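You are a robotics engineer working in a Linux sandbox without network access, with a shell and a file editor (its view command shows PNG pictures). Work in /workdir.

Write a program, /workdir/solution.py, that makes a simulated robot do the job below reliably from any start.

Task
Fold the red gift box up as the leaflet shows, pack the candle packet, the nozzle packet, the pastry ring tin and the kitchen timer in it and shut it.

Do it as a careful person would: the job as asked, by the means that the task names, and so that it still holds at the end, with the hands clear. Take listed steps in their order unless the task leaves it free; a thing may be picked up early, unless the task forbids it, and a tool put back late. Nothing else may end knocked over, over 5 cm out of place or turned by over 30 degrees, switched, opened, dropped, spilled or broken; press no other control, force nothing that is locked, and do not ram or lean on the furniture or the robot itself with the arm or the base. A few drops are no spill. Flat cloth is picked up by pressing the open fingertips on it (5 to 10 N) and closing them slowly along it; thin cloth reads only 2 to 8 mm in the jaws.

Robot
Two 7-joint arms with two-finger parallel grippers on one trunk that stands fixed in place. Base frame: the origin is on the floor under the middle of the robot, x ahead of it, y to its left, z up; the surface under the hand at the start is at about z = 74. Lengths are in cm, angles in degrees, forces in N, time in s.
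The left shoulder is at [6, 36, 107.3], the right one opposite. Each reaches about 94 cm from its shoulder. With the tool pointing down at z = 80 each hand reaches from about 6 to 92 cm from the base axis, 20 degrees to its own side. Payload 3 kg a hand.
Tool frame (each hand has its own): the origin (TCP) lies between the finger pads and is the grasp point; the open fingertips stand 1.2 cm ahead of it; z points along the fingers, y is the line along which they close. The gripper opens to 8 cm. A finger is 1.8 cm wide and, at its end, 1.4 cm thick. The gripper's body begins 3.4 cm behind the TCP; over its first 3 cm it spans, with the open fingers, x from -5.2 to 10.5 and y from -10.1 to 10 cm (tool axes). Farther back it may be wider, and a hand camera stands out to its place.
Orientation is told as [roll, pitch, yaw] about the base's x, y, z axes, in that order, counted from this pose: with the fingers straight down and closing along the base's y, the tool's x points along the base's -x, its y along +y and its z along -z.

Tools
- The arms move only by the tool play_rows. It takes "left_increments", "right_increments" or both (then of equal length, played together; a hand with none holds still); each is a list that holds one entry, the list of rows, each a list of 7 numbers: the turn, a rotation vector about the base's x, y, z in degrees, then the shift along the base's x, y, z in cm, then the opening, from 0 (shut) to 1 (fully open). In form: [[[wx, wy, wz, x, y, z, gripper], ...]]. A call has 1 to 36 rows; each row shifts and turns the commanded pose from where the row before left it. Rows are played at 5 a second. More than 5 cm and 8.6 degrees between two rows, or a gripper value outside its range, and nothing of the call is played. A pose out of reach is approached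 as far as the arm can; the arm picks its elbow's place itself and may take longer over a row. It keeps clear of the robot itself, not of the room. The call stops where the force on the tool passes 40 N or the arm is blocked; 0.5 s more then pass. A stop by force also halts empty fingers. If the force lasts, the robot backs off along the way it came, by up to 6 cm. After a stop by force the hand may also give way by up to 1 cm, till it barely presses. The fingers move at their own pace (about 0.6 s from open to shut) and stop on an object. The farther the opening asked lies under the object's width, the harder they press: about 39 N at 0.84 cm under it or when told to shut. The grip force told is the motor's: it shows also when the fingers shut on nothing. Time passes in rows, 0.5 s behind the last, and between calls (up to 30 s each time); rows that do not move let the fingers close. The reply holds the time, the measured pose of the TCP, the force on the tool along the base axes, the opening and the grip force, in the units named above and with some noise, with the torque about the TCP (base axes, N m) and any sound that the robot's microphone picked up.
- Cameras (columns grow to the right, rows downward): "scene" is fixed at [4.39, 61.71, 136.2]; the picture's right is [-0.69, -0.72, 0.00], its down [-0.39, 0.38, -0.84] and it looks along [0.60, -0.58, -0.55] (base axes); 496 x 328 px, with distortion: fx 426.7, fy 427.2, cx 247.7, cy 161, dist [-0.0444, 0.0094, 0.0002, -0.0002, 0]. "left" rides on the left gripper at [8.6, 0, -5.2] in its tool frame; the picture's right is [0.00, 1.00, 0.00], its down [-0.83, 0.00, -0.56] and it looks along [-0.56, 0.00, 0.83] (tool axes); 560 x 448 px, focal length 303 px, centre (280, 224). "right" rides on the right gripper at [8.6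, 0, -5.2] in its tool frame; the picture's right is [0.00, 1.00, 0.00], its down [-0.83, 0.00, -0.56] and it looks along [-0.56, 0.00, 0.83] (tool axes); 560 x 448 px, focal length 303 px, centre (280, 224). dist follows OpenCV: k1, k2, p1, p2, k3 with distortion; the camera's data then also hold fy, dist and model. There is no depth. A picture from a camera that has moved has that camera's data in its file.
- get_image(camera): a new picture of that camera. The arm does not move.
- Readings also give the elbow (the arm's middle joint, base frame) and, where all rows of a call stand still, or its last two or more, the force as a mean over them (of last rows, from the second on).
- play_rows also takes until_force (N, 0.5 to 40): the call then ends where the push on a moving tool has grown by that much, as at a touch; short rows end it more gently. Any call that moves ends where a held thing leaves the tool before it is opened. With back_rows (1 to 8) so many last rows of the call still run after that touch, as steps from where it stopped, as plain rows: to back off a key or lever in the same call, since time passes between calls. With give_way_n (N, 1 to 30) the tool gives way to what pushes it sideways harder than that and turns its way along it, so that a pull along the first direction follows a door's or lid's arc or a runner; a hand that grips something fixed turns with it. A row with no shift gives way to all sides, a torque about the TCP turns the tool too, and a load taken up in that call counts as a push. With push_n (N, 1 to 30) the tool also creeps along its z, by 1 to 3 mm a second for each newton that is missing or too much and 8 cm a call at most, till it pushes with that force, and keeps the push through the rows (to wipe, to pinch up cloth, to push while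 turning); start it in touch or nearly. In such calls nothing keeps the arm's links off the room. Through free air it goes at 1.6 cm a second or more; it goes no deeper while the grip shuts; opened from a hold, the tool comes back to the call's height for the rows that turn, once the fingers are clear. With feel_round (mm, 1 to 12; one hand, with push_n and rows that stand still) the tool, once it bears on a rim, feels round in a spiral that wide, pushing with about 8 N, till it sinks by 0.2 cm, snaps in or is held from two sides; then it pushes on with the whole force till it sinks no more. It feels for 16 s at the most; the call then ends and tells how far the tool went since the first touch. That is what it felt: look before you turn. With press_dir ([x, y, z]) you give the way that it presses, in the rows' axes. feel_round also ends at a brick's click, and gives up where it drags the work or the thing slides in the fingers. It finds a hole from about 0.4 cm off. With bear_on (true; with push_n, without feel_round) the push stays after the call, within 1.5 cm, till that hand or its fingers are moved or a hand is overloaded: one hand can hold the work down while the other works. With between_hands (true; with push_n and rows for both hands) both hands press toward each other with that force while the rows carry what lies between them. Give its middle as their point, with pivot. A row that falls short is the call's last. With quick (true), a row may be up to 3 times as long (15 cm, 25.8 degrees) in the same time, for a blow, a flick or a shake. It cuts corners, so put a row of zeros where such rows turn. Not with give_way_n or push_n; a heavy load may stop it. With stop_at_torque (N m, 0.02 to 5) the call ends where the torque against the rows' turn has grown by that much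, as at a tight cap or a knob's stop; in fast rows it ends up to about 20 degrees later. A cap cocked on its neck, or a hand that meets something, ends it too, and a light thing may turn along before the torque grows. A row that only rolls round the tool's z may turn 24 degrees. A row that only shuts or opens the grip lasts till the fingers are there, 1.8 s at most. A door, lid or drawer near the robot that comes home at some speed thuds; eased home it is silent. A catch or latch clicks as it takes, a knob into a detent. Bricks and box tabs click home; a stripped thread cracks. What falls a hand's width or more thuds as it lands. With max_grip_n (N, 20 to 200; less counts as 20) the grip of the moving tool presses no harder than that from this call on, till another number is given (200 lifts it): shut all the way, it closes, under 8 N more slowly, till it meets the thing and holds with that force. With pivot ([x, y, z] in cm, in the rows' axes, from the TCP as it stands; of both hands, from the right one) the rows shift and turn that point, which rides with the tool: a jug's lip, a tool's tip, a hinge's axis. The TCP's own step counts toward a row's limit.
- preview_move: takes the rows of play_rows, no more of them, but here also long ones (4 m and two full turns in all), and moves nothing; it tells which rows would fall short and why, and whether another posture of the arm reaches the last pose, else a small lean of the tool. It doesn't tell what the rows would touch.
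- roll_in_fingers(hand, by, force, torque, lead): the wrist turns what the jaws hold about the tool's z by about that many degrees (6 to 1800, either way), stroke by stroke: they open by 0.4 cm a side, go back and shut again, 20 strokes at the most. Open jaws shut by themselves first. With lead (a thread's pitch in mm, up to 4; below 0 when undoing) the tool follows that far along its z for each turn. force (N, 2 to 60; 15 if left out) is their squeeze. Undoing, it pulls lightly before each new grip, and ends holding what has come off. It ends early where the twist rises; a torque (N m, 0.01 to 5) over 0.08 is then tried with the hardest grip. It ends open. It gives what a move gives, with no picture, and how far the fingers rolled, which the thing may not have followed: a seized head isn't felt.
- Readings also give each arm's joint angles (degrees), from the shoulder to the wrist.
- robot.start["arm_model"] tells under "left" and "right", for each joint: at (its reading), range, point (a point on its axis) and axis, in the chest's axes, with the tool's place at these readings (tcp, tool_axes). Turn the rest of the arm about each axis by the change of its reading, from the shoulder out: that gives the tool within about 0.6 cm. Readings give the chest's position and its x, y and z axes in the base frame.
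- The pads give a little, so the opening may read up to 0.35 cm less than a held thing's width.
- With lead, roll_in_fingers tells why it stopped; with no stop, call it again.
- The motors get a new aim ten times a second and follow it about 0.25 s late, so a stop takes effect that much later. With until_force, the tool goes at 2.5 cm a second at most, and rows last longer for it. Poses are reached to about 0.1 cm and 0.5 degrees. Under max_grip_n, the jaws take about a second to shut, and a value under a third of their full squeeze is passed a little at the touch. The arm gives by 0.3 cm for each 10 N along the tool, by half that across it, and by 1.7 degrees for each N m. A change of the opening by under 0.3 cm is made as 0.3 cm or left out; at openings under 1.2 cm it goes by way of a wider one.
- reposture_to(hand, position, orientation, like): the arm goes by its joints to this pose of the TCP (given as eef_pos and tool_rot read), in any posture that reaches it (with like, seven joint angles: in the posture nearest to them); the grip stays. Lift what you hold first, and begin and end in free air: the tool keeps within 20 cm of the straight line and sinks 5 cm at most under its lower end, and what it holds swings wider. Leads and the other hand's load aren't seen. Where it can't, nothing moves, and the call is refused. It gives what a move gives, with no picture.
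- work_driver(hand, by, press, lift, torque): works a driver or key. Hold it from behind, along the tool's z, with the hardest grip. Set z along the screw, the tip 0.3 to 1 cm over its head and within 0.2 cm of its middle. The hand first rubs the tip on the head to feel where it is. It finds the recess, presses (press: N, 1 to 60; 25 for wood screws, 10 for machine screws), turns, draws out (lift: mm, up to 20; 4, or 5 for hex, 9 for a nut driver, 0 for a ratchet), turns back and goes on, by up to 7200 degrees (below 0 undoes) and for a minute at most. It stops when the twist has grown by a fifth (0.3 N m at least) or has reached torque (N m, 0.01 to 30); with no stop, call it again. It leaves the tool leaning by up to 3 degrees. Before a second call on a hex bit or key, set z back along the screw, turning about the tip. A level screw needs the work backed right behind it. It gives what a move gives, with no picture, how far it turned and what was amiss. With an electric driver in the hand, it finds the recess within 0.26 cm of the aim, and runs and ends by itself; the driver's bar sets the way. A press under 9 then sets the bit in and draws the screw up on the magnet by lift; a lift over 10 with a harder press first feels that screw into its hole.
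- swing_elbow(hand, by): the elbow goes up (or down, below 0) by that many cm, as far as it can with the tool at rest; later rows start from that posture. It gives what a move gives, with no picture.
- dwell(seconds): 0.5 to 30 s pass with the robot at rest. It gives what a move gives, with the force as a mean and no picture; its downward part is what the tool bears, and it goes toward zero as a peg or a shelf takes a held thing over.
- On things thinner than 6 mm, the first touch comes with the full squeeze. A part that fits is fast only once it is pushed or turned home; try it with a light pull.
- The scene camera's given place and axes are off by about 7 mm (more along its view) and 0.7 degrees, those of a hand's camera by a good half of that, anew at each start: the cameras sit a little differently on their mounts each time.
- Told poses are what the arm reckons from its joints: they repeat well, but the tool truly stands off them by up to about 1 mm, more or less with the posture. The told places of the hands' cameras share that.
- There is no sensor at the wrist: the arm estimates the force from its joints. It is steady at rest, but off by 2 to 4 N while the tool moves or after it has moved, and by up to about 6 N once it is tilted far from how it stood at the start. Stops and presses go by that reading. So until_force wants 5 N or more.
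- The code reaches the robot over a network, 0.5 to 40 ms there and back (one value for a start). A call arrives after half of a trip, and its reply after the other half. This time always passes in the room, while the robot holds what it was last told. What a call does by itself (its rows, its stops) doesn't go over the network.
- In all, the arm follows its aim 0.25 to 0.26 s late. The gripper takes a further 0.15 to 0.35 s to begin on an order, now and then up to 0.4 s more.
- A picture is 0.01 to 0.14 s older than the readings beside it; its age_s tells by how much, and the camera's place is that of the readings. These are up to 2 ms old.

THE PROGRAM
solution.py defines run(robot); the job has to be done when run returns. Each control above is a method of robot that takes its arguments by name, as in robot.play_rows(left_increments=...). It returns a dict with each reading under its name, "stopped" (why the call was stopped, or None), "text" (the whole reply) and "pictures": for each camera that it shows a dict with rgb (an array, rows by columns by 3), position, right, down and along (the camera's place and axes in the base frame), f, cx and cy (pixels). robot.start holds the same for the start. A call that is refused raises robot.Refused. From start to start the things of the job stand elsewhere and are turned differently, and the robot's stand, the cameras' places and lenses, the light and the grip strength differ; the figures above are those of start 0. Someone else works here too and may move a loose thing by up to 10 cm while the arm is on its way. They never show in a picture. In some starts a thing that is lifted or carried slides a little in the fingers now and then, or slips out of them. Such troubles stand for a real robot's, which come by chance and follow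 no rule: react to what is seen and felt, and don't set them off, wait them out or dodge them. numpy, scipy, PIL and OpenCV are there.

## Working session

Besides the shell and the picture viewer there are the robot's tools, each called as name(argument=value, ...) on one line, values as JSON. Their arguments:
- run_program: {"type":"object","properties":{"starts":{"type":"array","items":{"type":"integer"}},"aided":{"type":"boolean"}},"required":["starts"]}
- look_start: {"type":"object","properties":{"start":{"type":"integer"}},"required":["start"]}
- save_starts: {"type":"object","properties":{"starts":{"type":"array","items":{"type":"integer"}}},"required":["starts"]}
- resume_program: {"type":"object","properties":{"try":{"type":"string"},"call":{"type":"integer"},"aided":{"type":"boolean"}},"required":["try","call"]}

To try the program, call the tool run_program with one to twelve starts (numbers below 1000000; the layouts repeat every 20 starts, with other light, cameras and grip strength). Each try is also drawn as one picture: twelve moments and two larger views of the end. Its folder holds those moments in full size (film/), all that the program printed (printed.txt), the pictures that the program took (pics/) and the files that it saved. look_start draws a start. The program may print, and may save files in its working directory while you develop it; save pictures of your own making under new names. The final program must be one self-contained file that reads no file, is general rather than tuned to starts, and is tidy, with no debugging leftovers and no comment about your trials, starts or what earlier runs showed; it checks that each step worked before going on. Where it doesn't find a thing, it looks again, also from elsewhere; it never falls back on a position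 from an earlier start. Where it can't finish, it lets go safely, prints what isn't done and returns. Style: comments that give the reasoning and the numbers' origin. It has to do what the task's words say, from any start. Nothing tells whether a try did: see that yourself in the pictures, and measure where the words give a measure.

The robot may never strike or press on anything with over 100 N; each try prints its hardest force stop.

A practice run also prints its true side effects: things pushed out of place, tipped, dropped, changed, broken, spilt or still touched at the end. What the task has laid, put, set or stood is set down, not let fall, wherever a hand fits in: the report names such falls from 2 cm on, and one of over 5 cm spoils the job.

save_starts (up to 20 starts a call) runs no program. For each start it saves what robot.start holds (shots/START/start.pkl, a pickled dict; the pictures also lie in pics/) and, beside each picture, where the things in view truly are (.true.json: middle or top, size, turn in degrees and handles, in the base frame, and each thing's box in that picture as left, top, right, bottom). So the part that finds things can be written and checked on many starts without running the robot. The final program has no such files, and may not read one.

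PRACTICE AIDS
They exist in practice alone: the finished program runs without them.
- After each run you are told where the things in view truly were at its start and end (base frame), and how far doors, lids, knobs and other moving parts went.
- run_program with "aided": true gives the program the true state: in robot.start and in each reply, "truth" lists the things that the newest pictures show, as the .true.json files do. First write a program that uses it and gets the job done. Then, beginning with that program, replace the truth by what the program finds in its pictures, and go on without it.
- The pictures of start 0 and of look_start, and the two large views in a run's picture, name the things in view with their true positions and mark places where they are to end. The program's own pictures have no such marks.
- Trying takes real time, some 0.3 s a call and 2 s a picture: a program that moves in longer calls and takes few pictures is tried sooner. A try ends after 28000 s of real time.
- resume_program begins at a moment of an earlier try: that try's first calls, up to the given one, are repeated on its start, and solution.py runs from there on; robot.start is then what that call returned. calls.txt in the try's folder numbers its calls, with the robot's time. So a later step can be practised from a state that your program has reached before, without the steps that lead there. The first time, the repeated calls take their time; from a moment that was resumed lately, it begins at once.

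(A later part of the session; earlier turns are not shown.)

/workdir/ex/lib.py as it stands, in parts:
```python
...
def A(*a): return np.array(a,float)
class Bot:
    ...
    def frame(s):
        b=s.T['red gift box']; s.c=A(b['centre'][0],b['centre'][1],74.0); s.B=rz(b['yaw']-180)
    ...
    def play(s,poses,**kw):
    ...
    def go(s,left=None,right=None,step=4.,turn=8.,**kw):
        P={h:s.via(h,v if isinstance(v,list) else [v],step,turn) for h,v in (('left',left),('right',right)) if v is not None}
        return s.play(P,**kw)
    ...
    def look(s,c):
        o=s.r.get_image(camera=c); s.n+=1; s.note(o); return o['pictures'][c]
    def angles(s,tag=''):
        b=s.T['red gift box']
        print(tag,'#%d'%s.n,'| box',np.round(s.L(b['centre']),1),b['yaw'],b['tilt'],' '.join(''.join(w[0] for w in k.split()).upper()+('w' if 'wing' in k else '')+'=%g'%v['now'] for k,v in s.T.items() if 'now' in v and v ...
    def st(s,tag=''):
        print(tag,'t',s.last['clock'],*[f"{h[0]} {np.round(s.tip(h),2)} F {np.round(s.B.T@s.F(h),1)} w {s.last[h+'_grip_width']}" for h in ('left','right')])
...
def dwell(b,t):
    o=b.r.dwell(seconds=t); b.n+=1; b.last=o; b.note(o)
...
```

```bash
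cd /workdir && ls && cat ex/lib.py && cat ex/arms.py
```

```text
ex
fake.py
lay.py
mk.sh
mont.py
pics
runs
scan.py
shots
solution.py
start0
t.py
tools.py
v
import time
import numpy as np, cv2
from scipy.spatial.transform import Rotation as Rot, Slerp
R0=np.diag([-1.,1,-1])
def rx(a): return Rot.from_euler('x',a,degrees=True).as_matrix()
def ry(a): return Rot.from_euler('y',a,degrees=True).as_matrix()
def rz(a): return Rot.from_euler('z',a,degrees=True).as_matrix()
def A(*a): return np.array(a,float)
class Bot:
    def __init__(s,robot):
        s.r=robot; s.last=robot.start; s.cmd={}; s.T={}; s.n=0
        for h in ('left','right'):
            p,R=s.meas(h); s.cmd[h]=(p,R,min(1,s.last[h+'_grip_width']/8))
        s.note(robot.start)
    def note(s,o):
        t=o.get('truth')
        if t:
            if isinstance(t,dict): t=t.get('things',t)
            for x in t: s.T[x['name'].replace('red gift box ','')]=dict(x,n=s.n)
    def meas(s,h):
        o=s.last
        return np.array(o[h+'_eef_pos'],float), Rot.from_euler('xyz',o[h+'_tool_rot'],degrees=True).as_matrix()@R0
    def F(s,h): return np.array(s.last[h+'_ft_force'])
    def frame(s):
        b=s.T['red gift box']; s.c=A(b['centre'][0],b['centre'][1],74.0); s.B=rz(b['yaw']-180)
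    def W(s,p): return s.c+s.B@np.array(p,float)
    def L(s,p): return s.B.T@(np.array(p,float)-s.c)
    def rows(s,h,poses):
        p,R,g=s.cmd[h]; out=[]
        for q,Q,g in poses:
            out.append([*Rot.from_matrix(Q@R.T).as_rotvec(degrees=True),*(q-p),float(np.clip(g,0,1))]); p,R=q,Q
        return [[float(x) for x in r] for r in out]
    def play(s,poses,**kw):
        n=max(len(v) for v in poses.values())
        poses={h:list(v)+[v[-1]]*(n-len(v)) for h,v in poses.items()}
        for i in range(0,n,36):
            a={h+'_increments':[s.rows(h,v[i:i+36])] for h,v in poses.items()}
            o=s.r.play_rows(**a,**kw); s.n+=1; s.last=o; s.note(o)
            cl=clearance(o)
            if cl[0]<2.5: print('  CLEAR',s.n,cl)
            for h,v in poses.items():
                s.cmd[h]=v[i:i+36][-1]
                err=np.linalg.norm(s.meas(h)[0]-s.cmd[h][0])
                extra=[l for l in o['text'].split('\n') if not l.startswith(('left_','right_','clock','chest','left joints','right joints')) and 'as much as' not in l and 'stops so far' not in l]
                if any(extra) and h==list(poses)[0]: print('  NOTE',s.n,h,round(err,2),' | '.join(extra)[:200])
                if o['stopped'] or 'push_n' in kw or err>1.6: s.cmd[h]=(*s.meas(h),s.cmd[h][2])
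            if o['stopped']:
                if 'until_force' not in kw and ABORT: s.st('STOP'); s.angles(); raise SystemExit
                break
        return o
    def line(s,a,b,step=4.,turn=8.):
        ang=np.degrees(Rot.from_matrix(b[1]@a[1].T).magnitude())
        n=int(max(1,np.ceil(np.linalg.norm(b[0]-a[0])/step),np.ceil(ang/turn)))
        sl=Slerp([0,1],Rot.from_matrix([a[1],b[1]]))
        return [(a[0]+(b[0]-a[0])*k/n,sl(k/n).as_matrix(),a[2]+(b[2]-a[2])*k/n) for k in range(1,n+1)]
    def via(s,h,pts,step=4.,turn=8.):
        out=[]; a=s.cmd[h]
        for b in pts: out+=s.line(a,b,step,turn); a=b
        return out
    def sync(s,h): s.cmd[h]=(*s.meas(h),s.cmd[h][2])
    def go(s,left=None,right=None,step=4.,turn=8.,**kw):
        P={h:s.via(h,v if isinstance(v,list) else [v],step,turn) for h,v in (('left',left),('right',right)) if v is not None}
        return s.play(P,**kw)
    def pose(s,p,R,g,off=(0,0,1.2)):
        """box-frame point p is met by tool-frame point off; R is the tool's turn from straight down, box frame"""
        Q=s.B@R@R0
        return (s.W(p)-Q@np.array(off,float),Q,g)
    def tip(s,h,off=(0,0,1.2)):
        p,R=s.meas(h); return s.L(p+R@np.array(off,float))
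    def look(s,c):
        o=s.r.get_image(camera=c); s.n+=1; s.note(o); return o['pictures'][c]
    def angles(s,tag=''):
        b=s.T['red gift box']
        print(tag,'#%d'%s.n,'| box',np.round(s.L(b['centre']),1),b['yaw'],b['tilt'],' '.join(''.join(w[0] for w in k.split()).upper()+('w' if 'wing' in k else '')+'=%g'%v['now'] for k,v in s.T.items() if 'now' in v and v['n']==s.n and abs(v['now'])>0.4))
    def st(s,tag=''):
        print(tag,'t',s.last['clock'],*[f"{h[0]} {np.round(s.tip(h),2)} F {np.round(s.B.T@s.F(h),1)} w {s.last[h+'_grip_width']}" for h in ('left','right')])
ABORT=True
np.set_printoptions(precision=2,suppress=True,linewidth=200)
def survey(b):
    b.go(left=b.pose((-6,14,28),rz(0),1),right=b.pose((-6,-16,28),rz(0),1))
    b.look('left'); b.look('right'); print(len([k for k,v in b.T.items() if v['n']==b.n and 'now' in v]),'hinges')
def hold(b,h,p,R,g,N=24):
    b.go(**{h:b.pose((p[0],p[1],1.4),R,g)},step=3); b.sync(h)
    b.go(**{h:b.pose((p[0],p[1],-.5),R,g)},step=.3,until_force=6); b.sync(h)
    b.play({h:[b.cmd[h]]*6},push_n=N,bear_on=True,press_dir=[0,0,-1])

def cs(a): return A(np.cos(np.radians(a)),np.sin(np.radians(a)))
RL,RR=rz(-90),rz(90)
def release(b,h,z=9):
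    t=b.tip(h); p,R,g=b.cmd[h]
    b.go(**{h:[(p+A(0,0,2),R,g)]},step=2.5); b.sync(h); p,R,g=b.cmd[h]; t=b.tip(h)
    b.go(**{h:(p+A(0,0,z-t[2]),R,g)},step=2.5)
def dwell(b,t):
    o=b.r.dwell(seconds=t); b.n+=1; b.last=o; b.note(o)
def yawof(R): return np.degrees(np.arctan2(R[1,1],R[0,1]))
def grab(b,h):
    p,R=b.meas(h); b.anchor=(h,b.L(p),yawof(R)-yawof(b.B))
def track(b):
    h,q,a=b.anchor; p,R=b.meas(h)
    b.B=rz(yawof(R)-a-90); c=p-b.B@q; b.c=A(c[0],c[1],74.)

def drag(b,h,c,yaw):
    hh,q,a=b.anchor; p,R,g=b.cmd[h]
    D=rz(yaw)@b.B.T; goal=A(c[0],c[1],74)+rz(yaw)@q; goal[2]=p[2]
    b.go(**{h:(goal,D@R,g)},step=1,turn=3,push_n=18)
    b.play({h:[b.cmd[h]]*5},push_n=20,bear_on=True); track(b); b.angles('dragged')
def _dh(a,d,al,q):
    ca,sa,c,s=np.cos(al),np.sin(al),np.cos(q),np.sin(q)
    return np.array([[c,-s,0,a],[s*ca,c*ca,-sa,-d*sa],[s*sa,c*sa,ca,d*ca],[0,0,0,1]])
_H=np.pi/2
_DH=[(0,33.3,0),(0,0,-_H),(0,31.6,_H),(8.25,0,_H),(-8.25,38.4,-_H),(0,0,_H),(8.8,0,_H)]
_SP={2:[(0,0,-12,6),(0,0,-6,6),(8.25,0,0,5.7),(8.25,5.5,0,5.7),(4,3,-2,5.7)],
3:[(0,0,0,5.7),(0,0,5.5,5.7),(-8.25,6,0,5.7),(-8.25,10,0,5.7),(-4,3,3,5.7)],
4:[(0,0,-22,5.7),(0,3,-19,5.3),(0,6,-15,4.3),(0,8,-10,3.8),(0,8.5,-5,4.2),(0,8,0,5.2),(0,5,0,5.2)],
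5:[(0,0,0,5),(0,0,2,5),(8.8,0,0,4.7),(8.8,4,0,4.6),(8.8,-3,0,4.6),(4.4,1.5,0,5)],
6:[(0,0,7.5,4.6),(4.3,4.3,8,3.2)]}
def spheres(o,h):
    a=np.radians(o[h+'_joint angles'])*[-1,1,-1,1,-1,1,-1]; q=[-a[0],a[1],-a[2],-a[3],-a[4],np.pi-a[5],np.pi/4-a[6]]
    T=np.diag([1.,-1 if h=='left' else 1,1,1]); T[:3,3]=(6,36 if h=='left' else -36,74); out=[]
    for i,(x,d,al) in enumerate(_DH):
        T=T@_dh(x,d,al,q[i])
        for s in _SP.get(i,[]): out.append([*(T@[*s[:3],1])[:3],s[3],i+1])
    p=np.array(o[h+'_eef_pos']); R=Rot.from_euler('xyz',o[h+'_tool_rot'],degrees=True).as_matrix()@R0
    for y in np.linspace(-7.6,7.6,6):
        for z in (-5.8,-8.5): out.append([*(p+R@[0,y,z]),2.5,8])
    out+= [[*(p+R@[9,0,-6.5]),2.2,9],[*(p+R@[5,0,-8]),2,9],[*(p+R@[-3.8,0,-5.4]),2,11],[*(p+R@[-3.8,0,-7.3]),2,11],[*p,1.5,10]]
    return np.array(out),(T@[0,0,21.04,1])[:3]-p
def clearance(o):
    a,_=spheres(o,'left'); c,_=spheres(o,'right')
    d=np.linalg.norm(a[:,None,:3]-c[None,:,:3],axis=2)-a[:,None,3]-c[None,:,3]
    i,j=np.unravel_index(d.argmin(),d.shape); return round(float(d.min()),1),int(a[i,4]),int(c[j,4])
```

```bash
cd /workdir && cat ex/s2.py && cat ex/s3.py && cat ex/r1.py ex/r2.py ex/r3.py && cat mk.sh
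```

```text
SG={'left':1,'right':-1}; OTHER={'left':'right','right':'left'}; ACROSS={'left':RL,'right':RR}
def lean(h,a): return rx(-a*SG[h])@ACROSS[h]
def press(b,h,p,N=24,g=1,a=22):
    b.frame(); hold(b,h,p,lean(h,a),g,N); b.frame()
def prep(b):
    b.frame()
    b.go(left=b.pose((-14,12,32),rz(0),1),right=b.pose((-14,-14,32),rz(0),1)); b.look('left'); b.look('right')
    b.go(left=(A(50,0,92),RL@R0,1),right=(A(50,-30,92),RR@R0,1))
    b.last=b.r.swing_elbow(hand='right',by=-12); b.n+=1; b.sync('right')
def lift_side(b,h,s,top=56,bite=.7,hu=0,hg=1):
    b.frame(); v=6*SG[h]; name='right side' if s<0 else 'left side'; y=s*SG[h]
    press(b,OTHER[h],(hu,-2.5*SG[h]),g=hg)
    off=(0,-1.4*y,1.2); P=lambda r,z:b.pose((s*(7.65+r),v,z),ry(-1*s)@lean(h,0),0,off)
    def pr(): V and print('   %s%s=%s'%(np.round(b.tip(h,off)[[0,2]],2),np.round(b.F(h)[[0,2]],1),b.T[name]['now']),np.round(b.L(b.T['red gift box']['centre'])[0],1),b.F(OTHER[h]))
    b.go(**{h:[P(2,8),P(2,1.2)]},step=3); b.sync(h)
    b.go(**{h:P(2,-.3)},step=.3,until_force=5); z=b.tip(h,off)[2]-.3-.12
    b.go(**{h:[P(2,1),P(5.4,1),P(5.4,z+.4)]},step=1.5); b.sync(h)
    b.play({h:b.via(h,[P(5.3,z),P(4.9-bite,z)],step=.25)}); pr()
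    b.play({h:[P(4.9*cs(a)[0]-bite,z+4.9*cs(a)[1]) for a in (2,4,7,10,13,16,19,22,24)]}); pr()
    dwell(b,2); pr()
    b.go(**{h:[P(4.5,1),P(5.6,.8),P(5.6,3)]},step=.5); b.angles('A')
    off=(0,4*y,1.2); P=lambda r,z:b.pose((s*(7.65+r),v,z),ry(2.6*s)@lean(h,0),1,off)
    b.go(**{h:[P(5.5,3),P(5.5,3),P(5.5,3),P(5.5,.2)]},step=2); b.sync(h)
    b.play({h:b.via(h,[P(5.3,.2),P(4.4,.2)],step=.25)}); pr()
    b.play({h:[P(4.9*cs(a)[0]-np.interp(a,[25,55],[.5,.3]),.2+4.9*(cs(a)[1]-.12)) for a in (9,12,15,18,22,26,*range(30,top+1,5))]}); pr()
    dwell(b,2)
    b.go(**{h:[P(3.9,2.9),P(5.5,2.6),P(5.5,8)]},step=1); b.angles('rest')
def side2(b,h,s,over,a0=30):
    off=(0,4*s*SG[h],1.2); b.frame(); v=-5*SG[h]; R=lean(h,0)
    P=lambda r,z:b.pose((s*(7.65+r),v,z),R,1,off)
    def at(a):
        c,n=cs(a)
        if a<=85: return P(4.9*c+.15*n,.15+4.9*n-.9)
        return P(4.0*c+.15*n,.15+4.0*n-.15*c)
    z0=4.9*cs(a0)[1]-.75
    b.go(**{h:[P(5.6,8),P(5.6,z0)]},step=3); b.sync(h)
    b.play({h:b.via(h,[at(a0)],step=.5)+[at(a) for a in np.linspace(a0,90,12)]}); b.st(); b.angles('90')
    b.play({h:[at(a) for a in np.linspace(90,over,12)[1:]]}); dwell(b,5); b.st(); b.angles('over %d'%over)
    b.play({h:[at(a) for a in np.linspace(over,70,9)[1:]]+[P(2.8,6),P(2.8,8)]}); b.angles('rest')
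def near_side(b):
    yaw=yawof(b.B)-90; h='left' if yaw<5 else 'right'; o=OTHER[h]
    b.go(**{h:b.pose((-10,14*SG[h],12),lean(h,0),1),o:b.pose((0,6*SG[o],10),lean(o,22),1)})
    lift_side(b,h,-1)
    release(b,o,7); b.go(**{o:b.pose((0,15*SG[o],7),lean(o,22),1)}); press(b,o,(0,15*SG[o]))
    side2(b,h,-1,154); release(b,o,9)
def carry(b,h,s,c,yaw=0):
    b.frame(); R=ACROSS[h]
    b.go(**{h:[b.pose((s*7.8,0,8),R,.5),b.pose((s*7.8,0,2.6),R,.5)]},step=3); b.sync(h)
    b.play({h:[b.pose((s*7.65,0,2.6),R,0)]},max_grip_n=20); b.angles('pinched')
    b.c=A(c[0],c[1],74); b.B=rz(yaw)
    b.go(**{h:b.pose((s*7.65,0,2.65),R,0)},step=1.5,turn=3); b.angles('carried')
    b.play({h:[b.pose((s*7.65,0,2.65),R,.4)]}); b.go(**{h:b.pose((s*7.65,0,9),R,.4)}); b.angles('let go')
def far_side(b):
    b.frame(); b.go(left=b.pose((3,5,9),lean('left',22),.75),right=b.pose((8,-8,9),RR,1))
    lift_side(b,'right',1,hu=2.9,hg=.75)
    release(b,'left',9); b.go(left=b.pose((0,16.5,9),lean('left',22),1)); press(b,'left',(0,16.5))
    assert b.T['left side']['now']>15; side2(b,'right',1,158)
def ear(b,h,s,f,over,z=3.5,r=3.9):
    R=ACROSS[h]; Q=R@R0; ex,ey=Q[:2,0],Q[:2,1]; b.frame()
    def P(a,zz=z,gap=0):
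        c,n=cs(a); d=A(-s*n,f*c); nrm=A(s*c,f*n)
        corner=.93*np.tanh(4*nrm@ex)*ex+1.7*np.tanh(4*nrm@ey)*ey
        reach=.93*abs(nrm@ex)+1.7*abs(nrm@ey)
        p=A(s*7.65,f*7.82)+(r+.5*corner@d)*d+(.15+reach+gap)*nrm
        return b.pose((p[0],p[1],zz),R,0)
    b.go(**{h:[P(-8,8,1.2),P(-8,z,1.2)]},step=3); b.sync(h)
    b.play({h:[P(a) for a in np.linspace(-5,over,20)]}); dwell(b,5); b.angles('ear over %d'%over)
    b.play({h:[P(a) for a in np.linspace(over,72,8)[1:]]+[P(72,5.5),P(72,8)]}); b.angles('ear rest')
def ears(b):
    ear(b,'right',1,-1,145); ear(b,'right',-1,-1,152)
    b.go(right=b.pose((0,-17,8),lean('right',22),1)); release(b,'left',8); press(b,'right',(0,-17))
    b.go(left=b.pose((0,16.3,8),RL,0))
    ear(b,'left',1,1,145); ear(b,'left',-1,1,152)
V=True
def palm(b,h,v,a=20,N=22):
    b.frame(); R=lean(h,a); vv=v-2.7*SG[h]
    b.go(**{h:[b.pose((0,vv,8),R,0),b.pose((0,vv,2.4),R,0)]},step=3); b.sync(h)
    b.go(**{h:b.pose((0,vv,.3),R,0)},step=.3,until_force=6); b.sync(h)
    b.play({h:[b.cmd[h]]*6},push_n=N,bear_on=True,press_dir=[0,0,-1]); b.st('palm'); b.angles(); b.frame()
def front_lift(b):
    h='left'; off=(0,-1.4,1.2); P=lambda v,z,t=-1,u=0:b.pose((u,v,z),rx(-t),0,off)
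    b.go(left=[P(15,9),P(15,1.2)],step=3); b.sync(h)
    b.go(left=P(15,-.3),step=.3,until_force=5); z=b.tip(h,off)[2]-.3-.12
    b.go(left=[P(15,1),P(19,1),P(19,z+.4)],step=1.5); b.sync(h)
    b.play({h:b.via(h,[P(18.9,z),P(17.85,z)],step=.25)+[P(8.15+r*cs(a)[0],z+r*cs(a)[1]) for a in (1,2,4,6,8,11,14,17,20,22) for r in [np.interp(a,[0,20],[9.7,9.6])]]})
    dwell(b,3); b.st(); b.angles('A')
    b.go(left=[P(18,1.8),P(18.6,.8),P(19.3,.6),P(19.3,3)],step=.6); b.angles('rest')
    off=(0,4,1.2); P=lambda v,z,t=2.6,u=0:b.pose((u,v,z),rx(-t),1,off)
    b.go(left=[P(19.3,3),P(19.3,3),P(19.3,3),P(19.3,.2)],step=2); b.sync(h)
    b.play({h:b.via(h,[P(18.8,.2),P(18.0,.2)],step=.25)}); b.st('bite'); b.angles()
    for aa in ((7,10,13,16,20,24,28),range(32,66,4)):
        b.play({h:[P(8.15+r*cs(a)[0],r*cs(a)[1]-.6,np.interp(a,[25,60],[2.6,20])) for a in aa for r in [np.interp(a,[4,20,40,70],[9.85,9.6,9.4,9.3])]]}); b.st(); b.angles()
    dwell(b,2)
    b.go(left=[P(14,7,20),P(17,4.5,10),P(18.5,4.5),P(18.5,9)],step=1); b.angles('rest')
def front_roll(b,u=-5):
    h='left'; off=(0,-1.4,1.2); P=lambda v,z,t=20:b.pose((u,v,z),rx(-t),0,off)
    b.go(left=[P(18.5,9),P(18.5,9),P(18.5,3.6)],step=2); b.sync(h)
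    arc=lambda f:(7.9-4*cs(f)[1]+.15*cs(f)[0],5.2+4*cs(f)[0]+.15*cs(f)[1])
    for aa in (range(24,65,4),range(68,106,4)):
        b.play({h:b.via(h,[P(8.15+r*cs(a)[0],.15+r*cs(a)[1]) for a in aa for r in [np.interp(a,[24,100],[9.0,8.6])]],step=.8)}); b.st(); b.angles('up')
    b.play({h:[P(*arc(f)) for f in range(40,71,6)]}); b.st(); b.angles('70')
def front_close(b,u=-5):
    h='left'; p,R,g=b.cmd['right']; b.go(right=[(p+b.B@A(0,-1,2),R,g),(p+b.B@A(0,-3.2,4.6),R,g),(p+b.B@A(0,-12,6),R,g)],step=2.6); b.sync('right'); b.angles('free')
    off=(0,-1.4,1.2); P=lambda v,z,t=20:b.pose((u,v,z),rx(-t),0,off)
    arc=lambda f:(7.9-4*cs(f)[1]+.15*cs(f)[0],5.2+4*cs(f)[0]+.15*cs(f)[1])
    b.play({h:[P(*arc(f),t) for f,t in zip(np.linspace(70,88,6),np.linspace(20,0,6))]}); b.st(); b.angles('88')
    J=lambda vi,z,w:b.pose((u,vi+w/2,z),np.eye(3),w/8)
    v0,z0=arc(88); v0+=1.4
    b.play({h:[J(v0-.6*k,z0,4.0*k) for k in np.linspace(0,1,10)]}); b.st(); b.angles('open')
    for ff in (range(96,137,5),range(140,177,5)):
        rows=[]
        for f in ff:
            r=np.interp(f,[90,150],[2.8,3.4]); vi=7.48-r*cs(f)[1]+.15*cs(f)[0]; rows.append(J(vi,5.07+r*cs(f)[0]+.15*cs(f)[1],np.interp(f,[96,130],[8.7,8.35])-vi))
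        b.play({h:rows},max_grip_n=25); b.st(); b.angles('f %d'%f)
    b.play({h:[J(7.81,1.7,0)]*3},max_grip_n=25); b.st(); b.angles('pinch')
    b.play({h:[J(6.8,1.7,2)]*3}); b.go(left=J(6.8,8,2)); b.angles('done')
def run(robot):
    b=Bot(robot); prep(b); near_side(b)
def run(robot):
    b=Bot(robot); b.frame()
    front_lift(b); front_roll(b); front_close(b); b.look('scene'); b.look('left')
def run(robot):
    b=Bot(robot); prep(b); b.T['red gift box'].update(centre=[53,-23,74],yaw=180); b.frame()
    b.go(left=b.pose((0,17,12),rx(1),0),right=b.pose((0,-17,8),lean('right',22),1))
    palm(b,'right',-5.2); front_lift(b); front_roll(b); front_close(b)
cat ex/lib.py ex/arms.py "$@" > solution.py
```

```bash
cd /workdir && cat runs/036*/printed.txt | tail -40; tail -30 runs/036*/calls.txt; ls runs/036*/film runs/036*/pics
```

```text
 t 208.6 l [ 0.05 18.79  3.45] F [1.8 9.  2.2] w 0.0 r [ 0.16 -2.65  1.07] F [-0.5 -3.8 21.1] w 0.0
A #5 | box [-0.  -0.1  0.1] -180.0 0 RBE=90 LBE=81.9 LS=79.8 RS=82.3 RFE=84.3 LFE=80.3 IW=13.7 WT=14.3 FW=6.1
rest #6 | box [-0.  -0.1  0.1] -180.0 0 RBE=90 LBE=81.9 LS=79.7 RS=82.4 RFE=84.3 LFE=80.3 IW=1 WT=0.9
bite t 215.6 l [ 0.12 14.36  0.23] F [-1.   7.3  2.8] w 7.99 r [ 0.17 -2.63  1.07] F [-0.2 -3.3 21. ] w 0.0
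 #8 | box [-0.  -0.1  0.1] -180.0 0 RBE=90 LBE=81.9 LS=79.7 RS=82.3 RFE=84.3 LFE=80.3 IW=0.9 WT=0.8
 t 217.5 l [ 0.21 12.88  4.16] F [2.  5.4 1.9] w 7.99 r [ 0.17 -2.67  1.07] F [-0.5 -4.  20.9] w 0.0
 #9 | box [-0.  -0.1  0.1] -180.0 0 RBE=90 LBE=81.9 LS=79.8 RS=82.2 RFE=84.3 LFE=80.3 IW=16.2 WT=26.5 FW=3.1
 t 219.8 l [0.06 8.53 9.16] F [2.1 1.4 1.3] w 7.99 r [ 0.17 -2.67  1.07] F [-0.4 -3.8 21. ] w 0.0
 #10 | box [-0.  -0.1  0.1] -180.0 0 RBE=90 LBE=81.9 LS=79.7 RS=82.3 RFE=84.3 LFE=80.3 IW=15.1 WT=39.8 FW=35.9
rest #12 | box [-0.  -0.1  0.1] -180.0 0 RBE=90 LBE=81.9 LS=79.8 RS=82.2 RFE=84.3 LFE=80.3 IW=4.2 WT=19.5 FW=16.3
 t 230.8 l [-5.08 13.39  7.59] F [ 1.5  0.8 -1.1] w 0.0 r [ 0.19 -2.66  1.06] F [-0.4 -2.7 23. ] w 0.0
up #14 | box [-0.  -0.1  0.1] -180.0 0 RBE=90 LBE=81.9 LS=79.5 RS=82.4 RFE=84.3 LFE=80.3 IW=8.2 WT=29.7 FW=46.3
 t 233.3 l [-5.02  7.4   8.17] F [2.1 1.  1.9] w 0.0 r [ 0.19 -2.65  1.06] F [-0.4 -2.9 23.1] w 0.0
up #15 | box [-0.  -0.1  0.1] -180.0 0 RBE=90 LBE=81.9 LS=79.5 RS=82.4 RFE=88.2 LFE=87.8 IW=10.9 WT=35.4 FW=82.4
 t 235.0 l [-5.02  5.48  6.59] F [ 2.9 -1.6  9. ] w 0.0 r [ 0.18 -2.65  1.06] F [-1.1 -3.  23.1] w 0.0
70 #16 | box [-0.  -0.1  0.1] -180.0 0 RBE=90 LBE=81.9 LS=79.7 RS=82.2 RFE=93.3 LFE=94.8 IW=27.7 WT=41.3 FW=89.6
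free #17 | box [-0.  -0.1  0.1] -180.0 0 RBE=90 LBE=81.9 RS=82.1 RFE=93.3 LFE=94.5 IW=25.6 WT=45.2 FW=89.1
 t 238.7 l [-5.07  5.23  5.71] F [-0.1 -0.6  6.6] w 0.0 r [ -0.05 -14.54   6.19] F [ 0.1 -0.2  0.6] w 0.0
88 #18 | box [-0.  -0.1  0.1] -180.0 0 RBE=90 LBE=81.9 RS=83.1 RFE=94.5 LFE=94.5 IW=31.6 WT=57.1 FW=88.7
 t 241.2 l [-5.06  6.67  5.63] F [ 0.7 -5.1  2.9] w 4.03 r [ -0.05 -14.54   6.19] F [ 0.1 -0.2  0.6] w 0.0
open #19 | box [-0.  -0.7  0.1] -179.0 0 RBE=89.8 LBE=81.7 RS=84.3 RFE=94 LFE=93.8 IW=27 WT=62.7 FW=88.2
 t 243.5 l [-5.06  6.65  3.12] F [ 0.6 -2.3  5.3] w 3.27 r [ -0.05 -14.54   6.19] F [ 0.1 -0.2  0.5] w 0.0
f 136 #20 | box [-0.  -0.4  0.1] -180.0 0 RBE=89.7 LBE=81.6 RS=90.1 RFE=90.1 LFE=90 IW=37.7 WT=97.3 FW=88.4
 t 245.6 l [-5.06  7.36  2.19] F [ 1.  -5.9 10.2] w 2.01 r [ -0.06 -14.54   6.2 ] F [ 0.2 -0.1  0.5] w 0.0
f 175 #21 | box [0.  0.  0.1] 180.0 0 RBE=89.6 LBE=81.5 RS=90 RFE=89.5 LFE=89.5 IW=63.3 WT=96.1 FW=88.8
 t 246.7 l [-5.07  7.48  2.19] F [-0.1 -6.3  9.5] w 1.95 r [ -0.06 -14.54   6.2 ] F [ 0.1 -0.1  0.6] w 0.0
pinch #22 | box [0.  0.1 0.1] 180.0 0 RBE=89.6 LBE=81.5 RS=89.7 RFE=89.5 LFE=89.5 IW=66.3 WT=94 FW=88.8
done #24 | box [0.  0.9 5. ] 180.0 10 RBE=89.5 LBE=81.5 BW=1.3 RS=89.2 RFE=89.5 LFE=89.5 IW=67.9 WT=90.9 FW=88.7 L=1.4
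92 191.1 s play_rows
93 193.0 s play_rows
94 195.0 s play_rows
95 196.7 s play_rows
96 198.0 s play_rows
97 199.7 s play_rows
98 201.2 s play_rows
99 205.1 s play_rows
100 208.6 s dwell
101 211.7 s play_rows
102 213.6 s play_rows
103 215.6 s play_rows
104 217.5 s play_rows
105 219.8 s play_rows
106 222.3 s dwell
107 225.6 s play_rows
108 227.7 s play_rows
109 230.8 s play_rows
110 233.3 s play_rows
111 235.0 s play_rows
112 237.0 s play_rows
113 238.7 s play_rows
114 241.2 s play_rows
115 243.5 s play_rows
116 245.6 s play_rows
117 246.7 s play_rows
118 249.2 s play_rows
119 250.3 s play_rows
120 250.3 s get_image
121 250.3 s get_image
runs/036_start9/film:
00_184s.png
01_195s.png
02_195s.png
03_209s.png
04_220s.png
05_220s.png
06_233s.png
07_233s.png
08_247s.png
09_250s.png
10_250s.png
11_250s.png

runs/036_start9/pics:
158_scene.json
158_scene.png
159_left.json
159_left.png
```

View /workdir/start0/pics/000_scene.png

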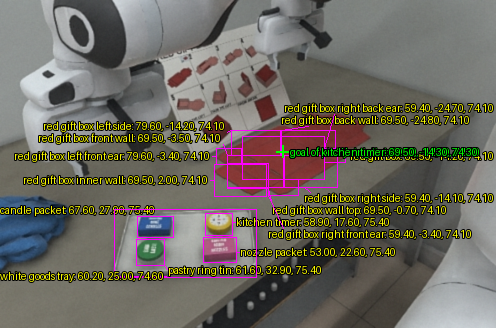

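```bash
cd /workdir && cat > ex/r2.py <<'E'
def run(robot):
    b=Bot(robot); b.frame(); h='left'
    p,R,g=b.cmd[h]; b.cmd[h]=(p,R,0); b.st('start')
    for dz in (.5,.2,.2):
        p,R,g=b.cmd[h]; o=b.play({h:[(p+A(0,0,dz),R,0)]*4},max_grip_n=25); b.st(); b.angles('up')
    o=b.play({h:[b.cmd[h]]*6},max_grip_n=200); b.st(); b.angles('hard'); print(o['text'])
    b.look('left')
E
sh mk.sh ex/s2.py ex/s3.py ex/r2.py
```

```text
(no output)
```

resume_program(try="036_start9", call=117, aided=true)

```text
start 9: the program ran to its end; ended at 252 s after 5 calls; force stops 0; side effects: gift front is still touched; gift inner is still touched; picture: runs/037_start9/film.png
truly, at the start (base frame, cm): red gift box middle [51.3, -20.3, 74.1], turned 175.0 degrees; candle packet middle [52.9, 28.6, 75.4], turned -85.0 degrees; red gift box inside top [51.3, -20.5, 74.3], turned 175.0 degrees; nozzle packet middle [46.8, 14.3, 75.4], turned -80.0 degrees; pastry ring tin middle [45.2, 27.7, 75.4], turned -173.0 degrees; kitchen timer middle [54.5, 15.2, 75.4], turned -173.0 degrees; white goods tray middle [50.0, 21.2, 74.6], turned -173.0 degrees; red gift box right side middle [41.2, -19.4, 74.1], turned to -0.0 degrees (shut 90.0, open 0.0); red gift box back wall middle [50.4, -30.9, 74.1], turned to -0.0 degrees (shut 90.0, open 0.0); red gift box left side middle [61.4, -21.2, 74.1], turned to -0.0 degrees (shut 90.0, open 0.0); red gift box front wall middle [52.2, -9.7, 74.1], turned to -0.0 degrees (shut 90.0, open 0.0); red gift box right back ear middle [40.3, -30.0, 74.1], turned to 0.0 degrees (shut 90.0, open 0.0); red gift box wall top middle [52.5, -6.9, 74.1], turned to -0.0 degrees (shut 90.0, open 0.0); red gift box right front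 ear middle [42.2, -8.7, 74.1], turned to -0.0 degrees (shut 90.0, open 0.0); red gift box left back ear middle [60.5, -31.7, 74.1], turned to 0.0 degrees (shut 90.0, open 0.0); red gift box left front ear middle [62.3, -10.5, 74.1], turned to -0.0 degrees (shut 90.0, open 0.0)
truly, at the end (base frame, cm): red gift box middle [53.7, -22.7, 74.4], turned 180.0 degrees; candle packet middle [52.9, 28.6, 75.4], turned -85.0 degrees; nozzle packet middle [46.8, 14.3, 75.4], turned -80.0 degrees; pastry ring tin middle [45.2, 27.7, 75.4], turned -173.0 degrees; kitchen timer middle [54.5, 15.2, 75.4], turned -173.0 degrees; red gift box right front ear middle [48.9, -14.9, 77.1], turned to 89.5 degrees (shut 90.0, open 0.0); red gift box inner wall middle [53.7, -15.9, 77.2], turned to 78.9 degrees (shut 90.0, open 0.0); red gift box front wall middle [53.7, -14.6, 77.0], turned to 88.7 degrees (shut 90.0, open 0.0); red gift box wall top middle [53.7, -14.9, 79.5], turned to 85.4 degrees (shut 90.0, open 0.0); red gift box right side middle [46.0, -22.8, 76.8], turned to 88.9 degrees (shut 90.0, open 0.0); red gift box back wall middle [53.7, -33.3, 74.1], turned to 1.5 degrees (shut 90.0, open 0.0); red gift box lid middle [53.7, -43.4, 74.2], turned to -0.0 degrees (shut 90.0, open 0.0); red gift box left back ear middle [58.7, -31.0, 76.6], turned to 81.5 degrees (shut 90.0, open 0.0); red gift box left front ear middle [58.5, -14.9, 77.1], turned to 89.5 degrees (shut 90.0, open 0.0); red gift box right back ear middle [48.7, -30.6, 76.7], turned to 89.6 degrees (shut 90.0, open 0.0); red gift box right lid wing middle [44.6, -43.7, 74.2], turned to 0.1 degrees (shut 90.0, open 0.0)
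truly, parts that move: red gift box right side turns from 90 (shut) to 0 (open) degrees: -0 at the start, -0 to 145.8 on the way, 88.9 at the end; red gift box back wall turns from 90 (shut) to 0 (open) degrees: -0 at the start, -0.2 to 1.5 on the way, 1.5 at the end; red gift box left side turns from 90 (shut) to 0 (open) degrees: -0 at the start, -0 to 148.4 on the way, 79.7 at the end; red gift box front wall turns from 90 (shut) to 0 (open) degrees: -0 at the start, -0 to 89.6 on the way, 88.7 at the end; red gift box right back ear turns from 90 (shut) to 0 (open) degrees: 0 at the start, -21.7 to 155.5 on the way, 89.6 at the end; red gift box wall top turns from 90 (shut) to 0 (open) degrees: -0 at the start, -0.1 to 97.3 on the way, 85.4 at the end; red gift box right front ear turns from 90 (shut) to 0 (open) degrees: -0 at the start, -7.2 to 146 on the way, 89.5 at the end; red gift box left back ear turns from 90 (shut) to 0 (open) degrees: 0 at the start, -27.9 to 141.7 on the way, 81.5 at the end
start t 246.7 l [-5.07  7.38  2.19] F [-0.1 -6.3  9.5] w 1.95 r [ -0.05 -14.64   6.22] F [ 0.1 -0.1  0.6] w 0.0
 t 248.0 l [-5.07  7.73  2.26] F [ 1. -3.  3.] w 1.85 r [ -0.04 -14.64   6.21] F [ 0.1 -0.2  0.5] w 0.0
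up #1 | box [0.  0.3 0.2] 180.0 0 RFE=89.6 IW=72.2 FW=89.2 WT=89.4 RS=89.2 LBE=81.5 LFE=89.6 RBE=89.6
 t 249.3 l [-5.06  7.78  2.49] F [ 0.6 -1.6  1. ] w 1.78 r [ -0.04 -14.64   6.21] F [ 0.2 -0.2  0.6] w 0.0
up #2 | box [0.  0.3 0.3] 180.0 1 RFE=89.6 IW=76.1 FW=89.1 WT=86.8 RS=89 BW=1 LBE=81.5 LFE=89.6 RBE=89.6
 t 250.7 l [-5.07  7.75  2.62] F [ 0.8 -3.1 -0.4] w 1.72 r [ -0.04 -14.64   6.21] F [ 0.1 -0.2  0.6] w 0.0
up #3 | box [0.  0.3 0.4] 180.0 1 RFE=89.5 IW=78.4 FW=88.7 WT=85.7 RS=88.9 BW=1.5 LBE=81.5 LFE=89.5 RBE=89.6
 t 252.4 l [-5.07  7.75  2.62] F [ 0.6 -2.9  0. ] w 1.72 r [ -0.04 -14.64   6.21] F [ 0.1 -0.2  0.5] w 0.0
hard #4 | box [0.  0.3 0.4] 180.0 1 RFE=89.5 IW=78.9 FW=88.7 WT=85.4 RS=88.9 BW=1.5 LBE=81.5 LFE=89.5 RBE=89.6
clock: 252.4
left_eef_pos: [48.63, -15.24, 77.82]
left_tool_rot: [-0.5, 0.1, -0.1]
left_ft_force: [0.6, -2.9, 0.0]
left_mean force: [0.8, -3.15, -0.25]
left_torque: [0.16, 0.2, -0.09]
left_grip_width: 1.72
left_gripper_force: 16.8
left_joint angles: [50.6, 44.4, -0.5, 98.5, 1.1, 36.8, 49.3]
left_elbow: [23.81, 14.39, 124.09]
right_eef_pos: [53.66, -38.05, 81.34]
right_tool_rot: [0.1, -20.1, 90.1]
right_ft_force: [0.1, -0.2, 0.5]
right_mean force: [0.07, -0.18, 0.59]
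right_torque: [-0.07, 0.08, 0.17]
right_grip_width: 0.0
right_gripper_force: 0.0
right_joint angles: [95.0, -60.9, -111.1, 134.6, -59.4, 44.2, -63.0]
right_elbow: [16.2, -64.31, 120.09]
left joints allow a turn about the tool's z of: [290.0, -100.0]
chest position: [-0.0, 0.01, 107.3]
chest axes: [[1.0, 0.0, 0.0], [0.0, 1.0, 0.0], [0.0, 0.0, 1.0]]
```

```bash
cd /workdir
cat > ex/r2.py <<'E'
def run(robot):
    b=Bot(robot); b.frame(); h='left'
    p,R,g=b.cmd[h]; b.cmd[h]=(p,R,0); b.st('start')
    o=b.play({h:[(p+A(0,0,.5),R,2.4/8)]*3},max_grip_n=200); b.st(); b.angles('opened')
    p,R,g=b.cmd[h]
    for w in (1.5,1.1,.7,0):
        o=b.play({h:[(p,R,w/8)]*4}); b.st(); b.angles('w %g grip %g'%(w,o['left_gripper_force']))
    b.look('left')
    o=b.play({h:[(p,R,4/8)]*4}); b.st(); b.angles('opened')
    b.go(left=(p+A(0,0,8),R,.5)); dwell(b,3); b.angles('done'); b.look('left')
E
sh mk.sh ex/s2.py ex/s3.py ex/r2.py
```

```text
(no output)
```

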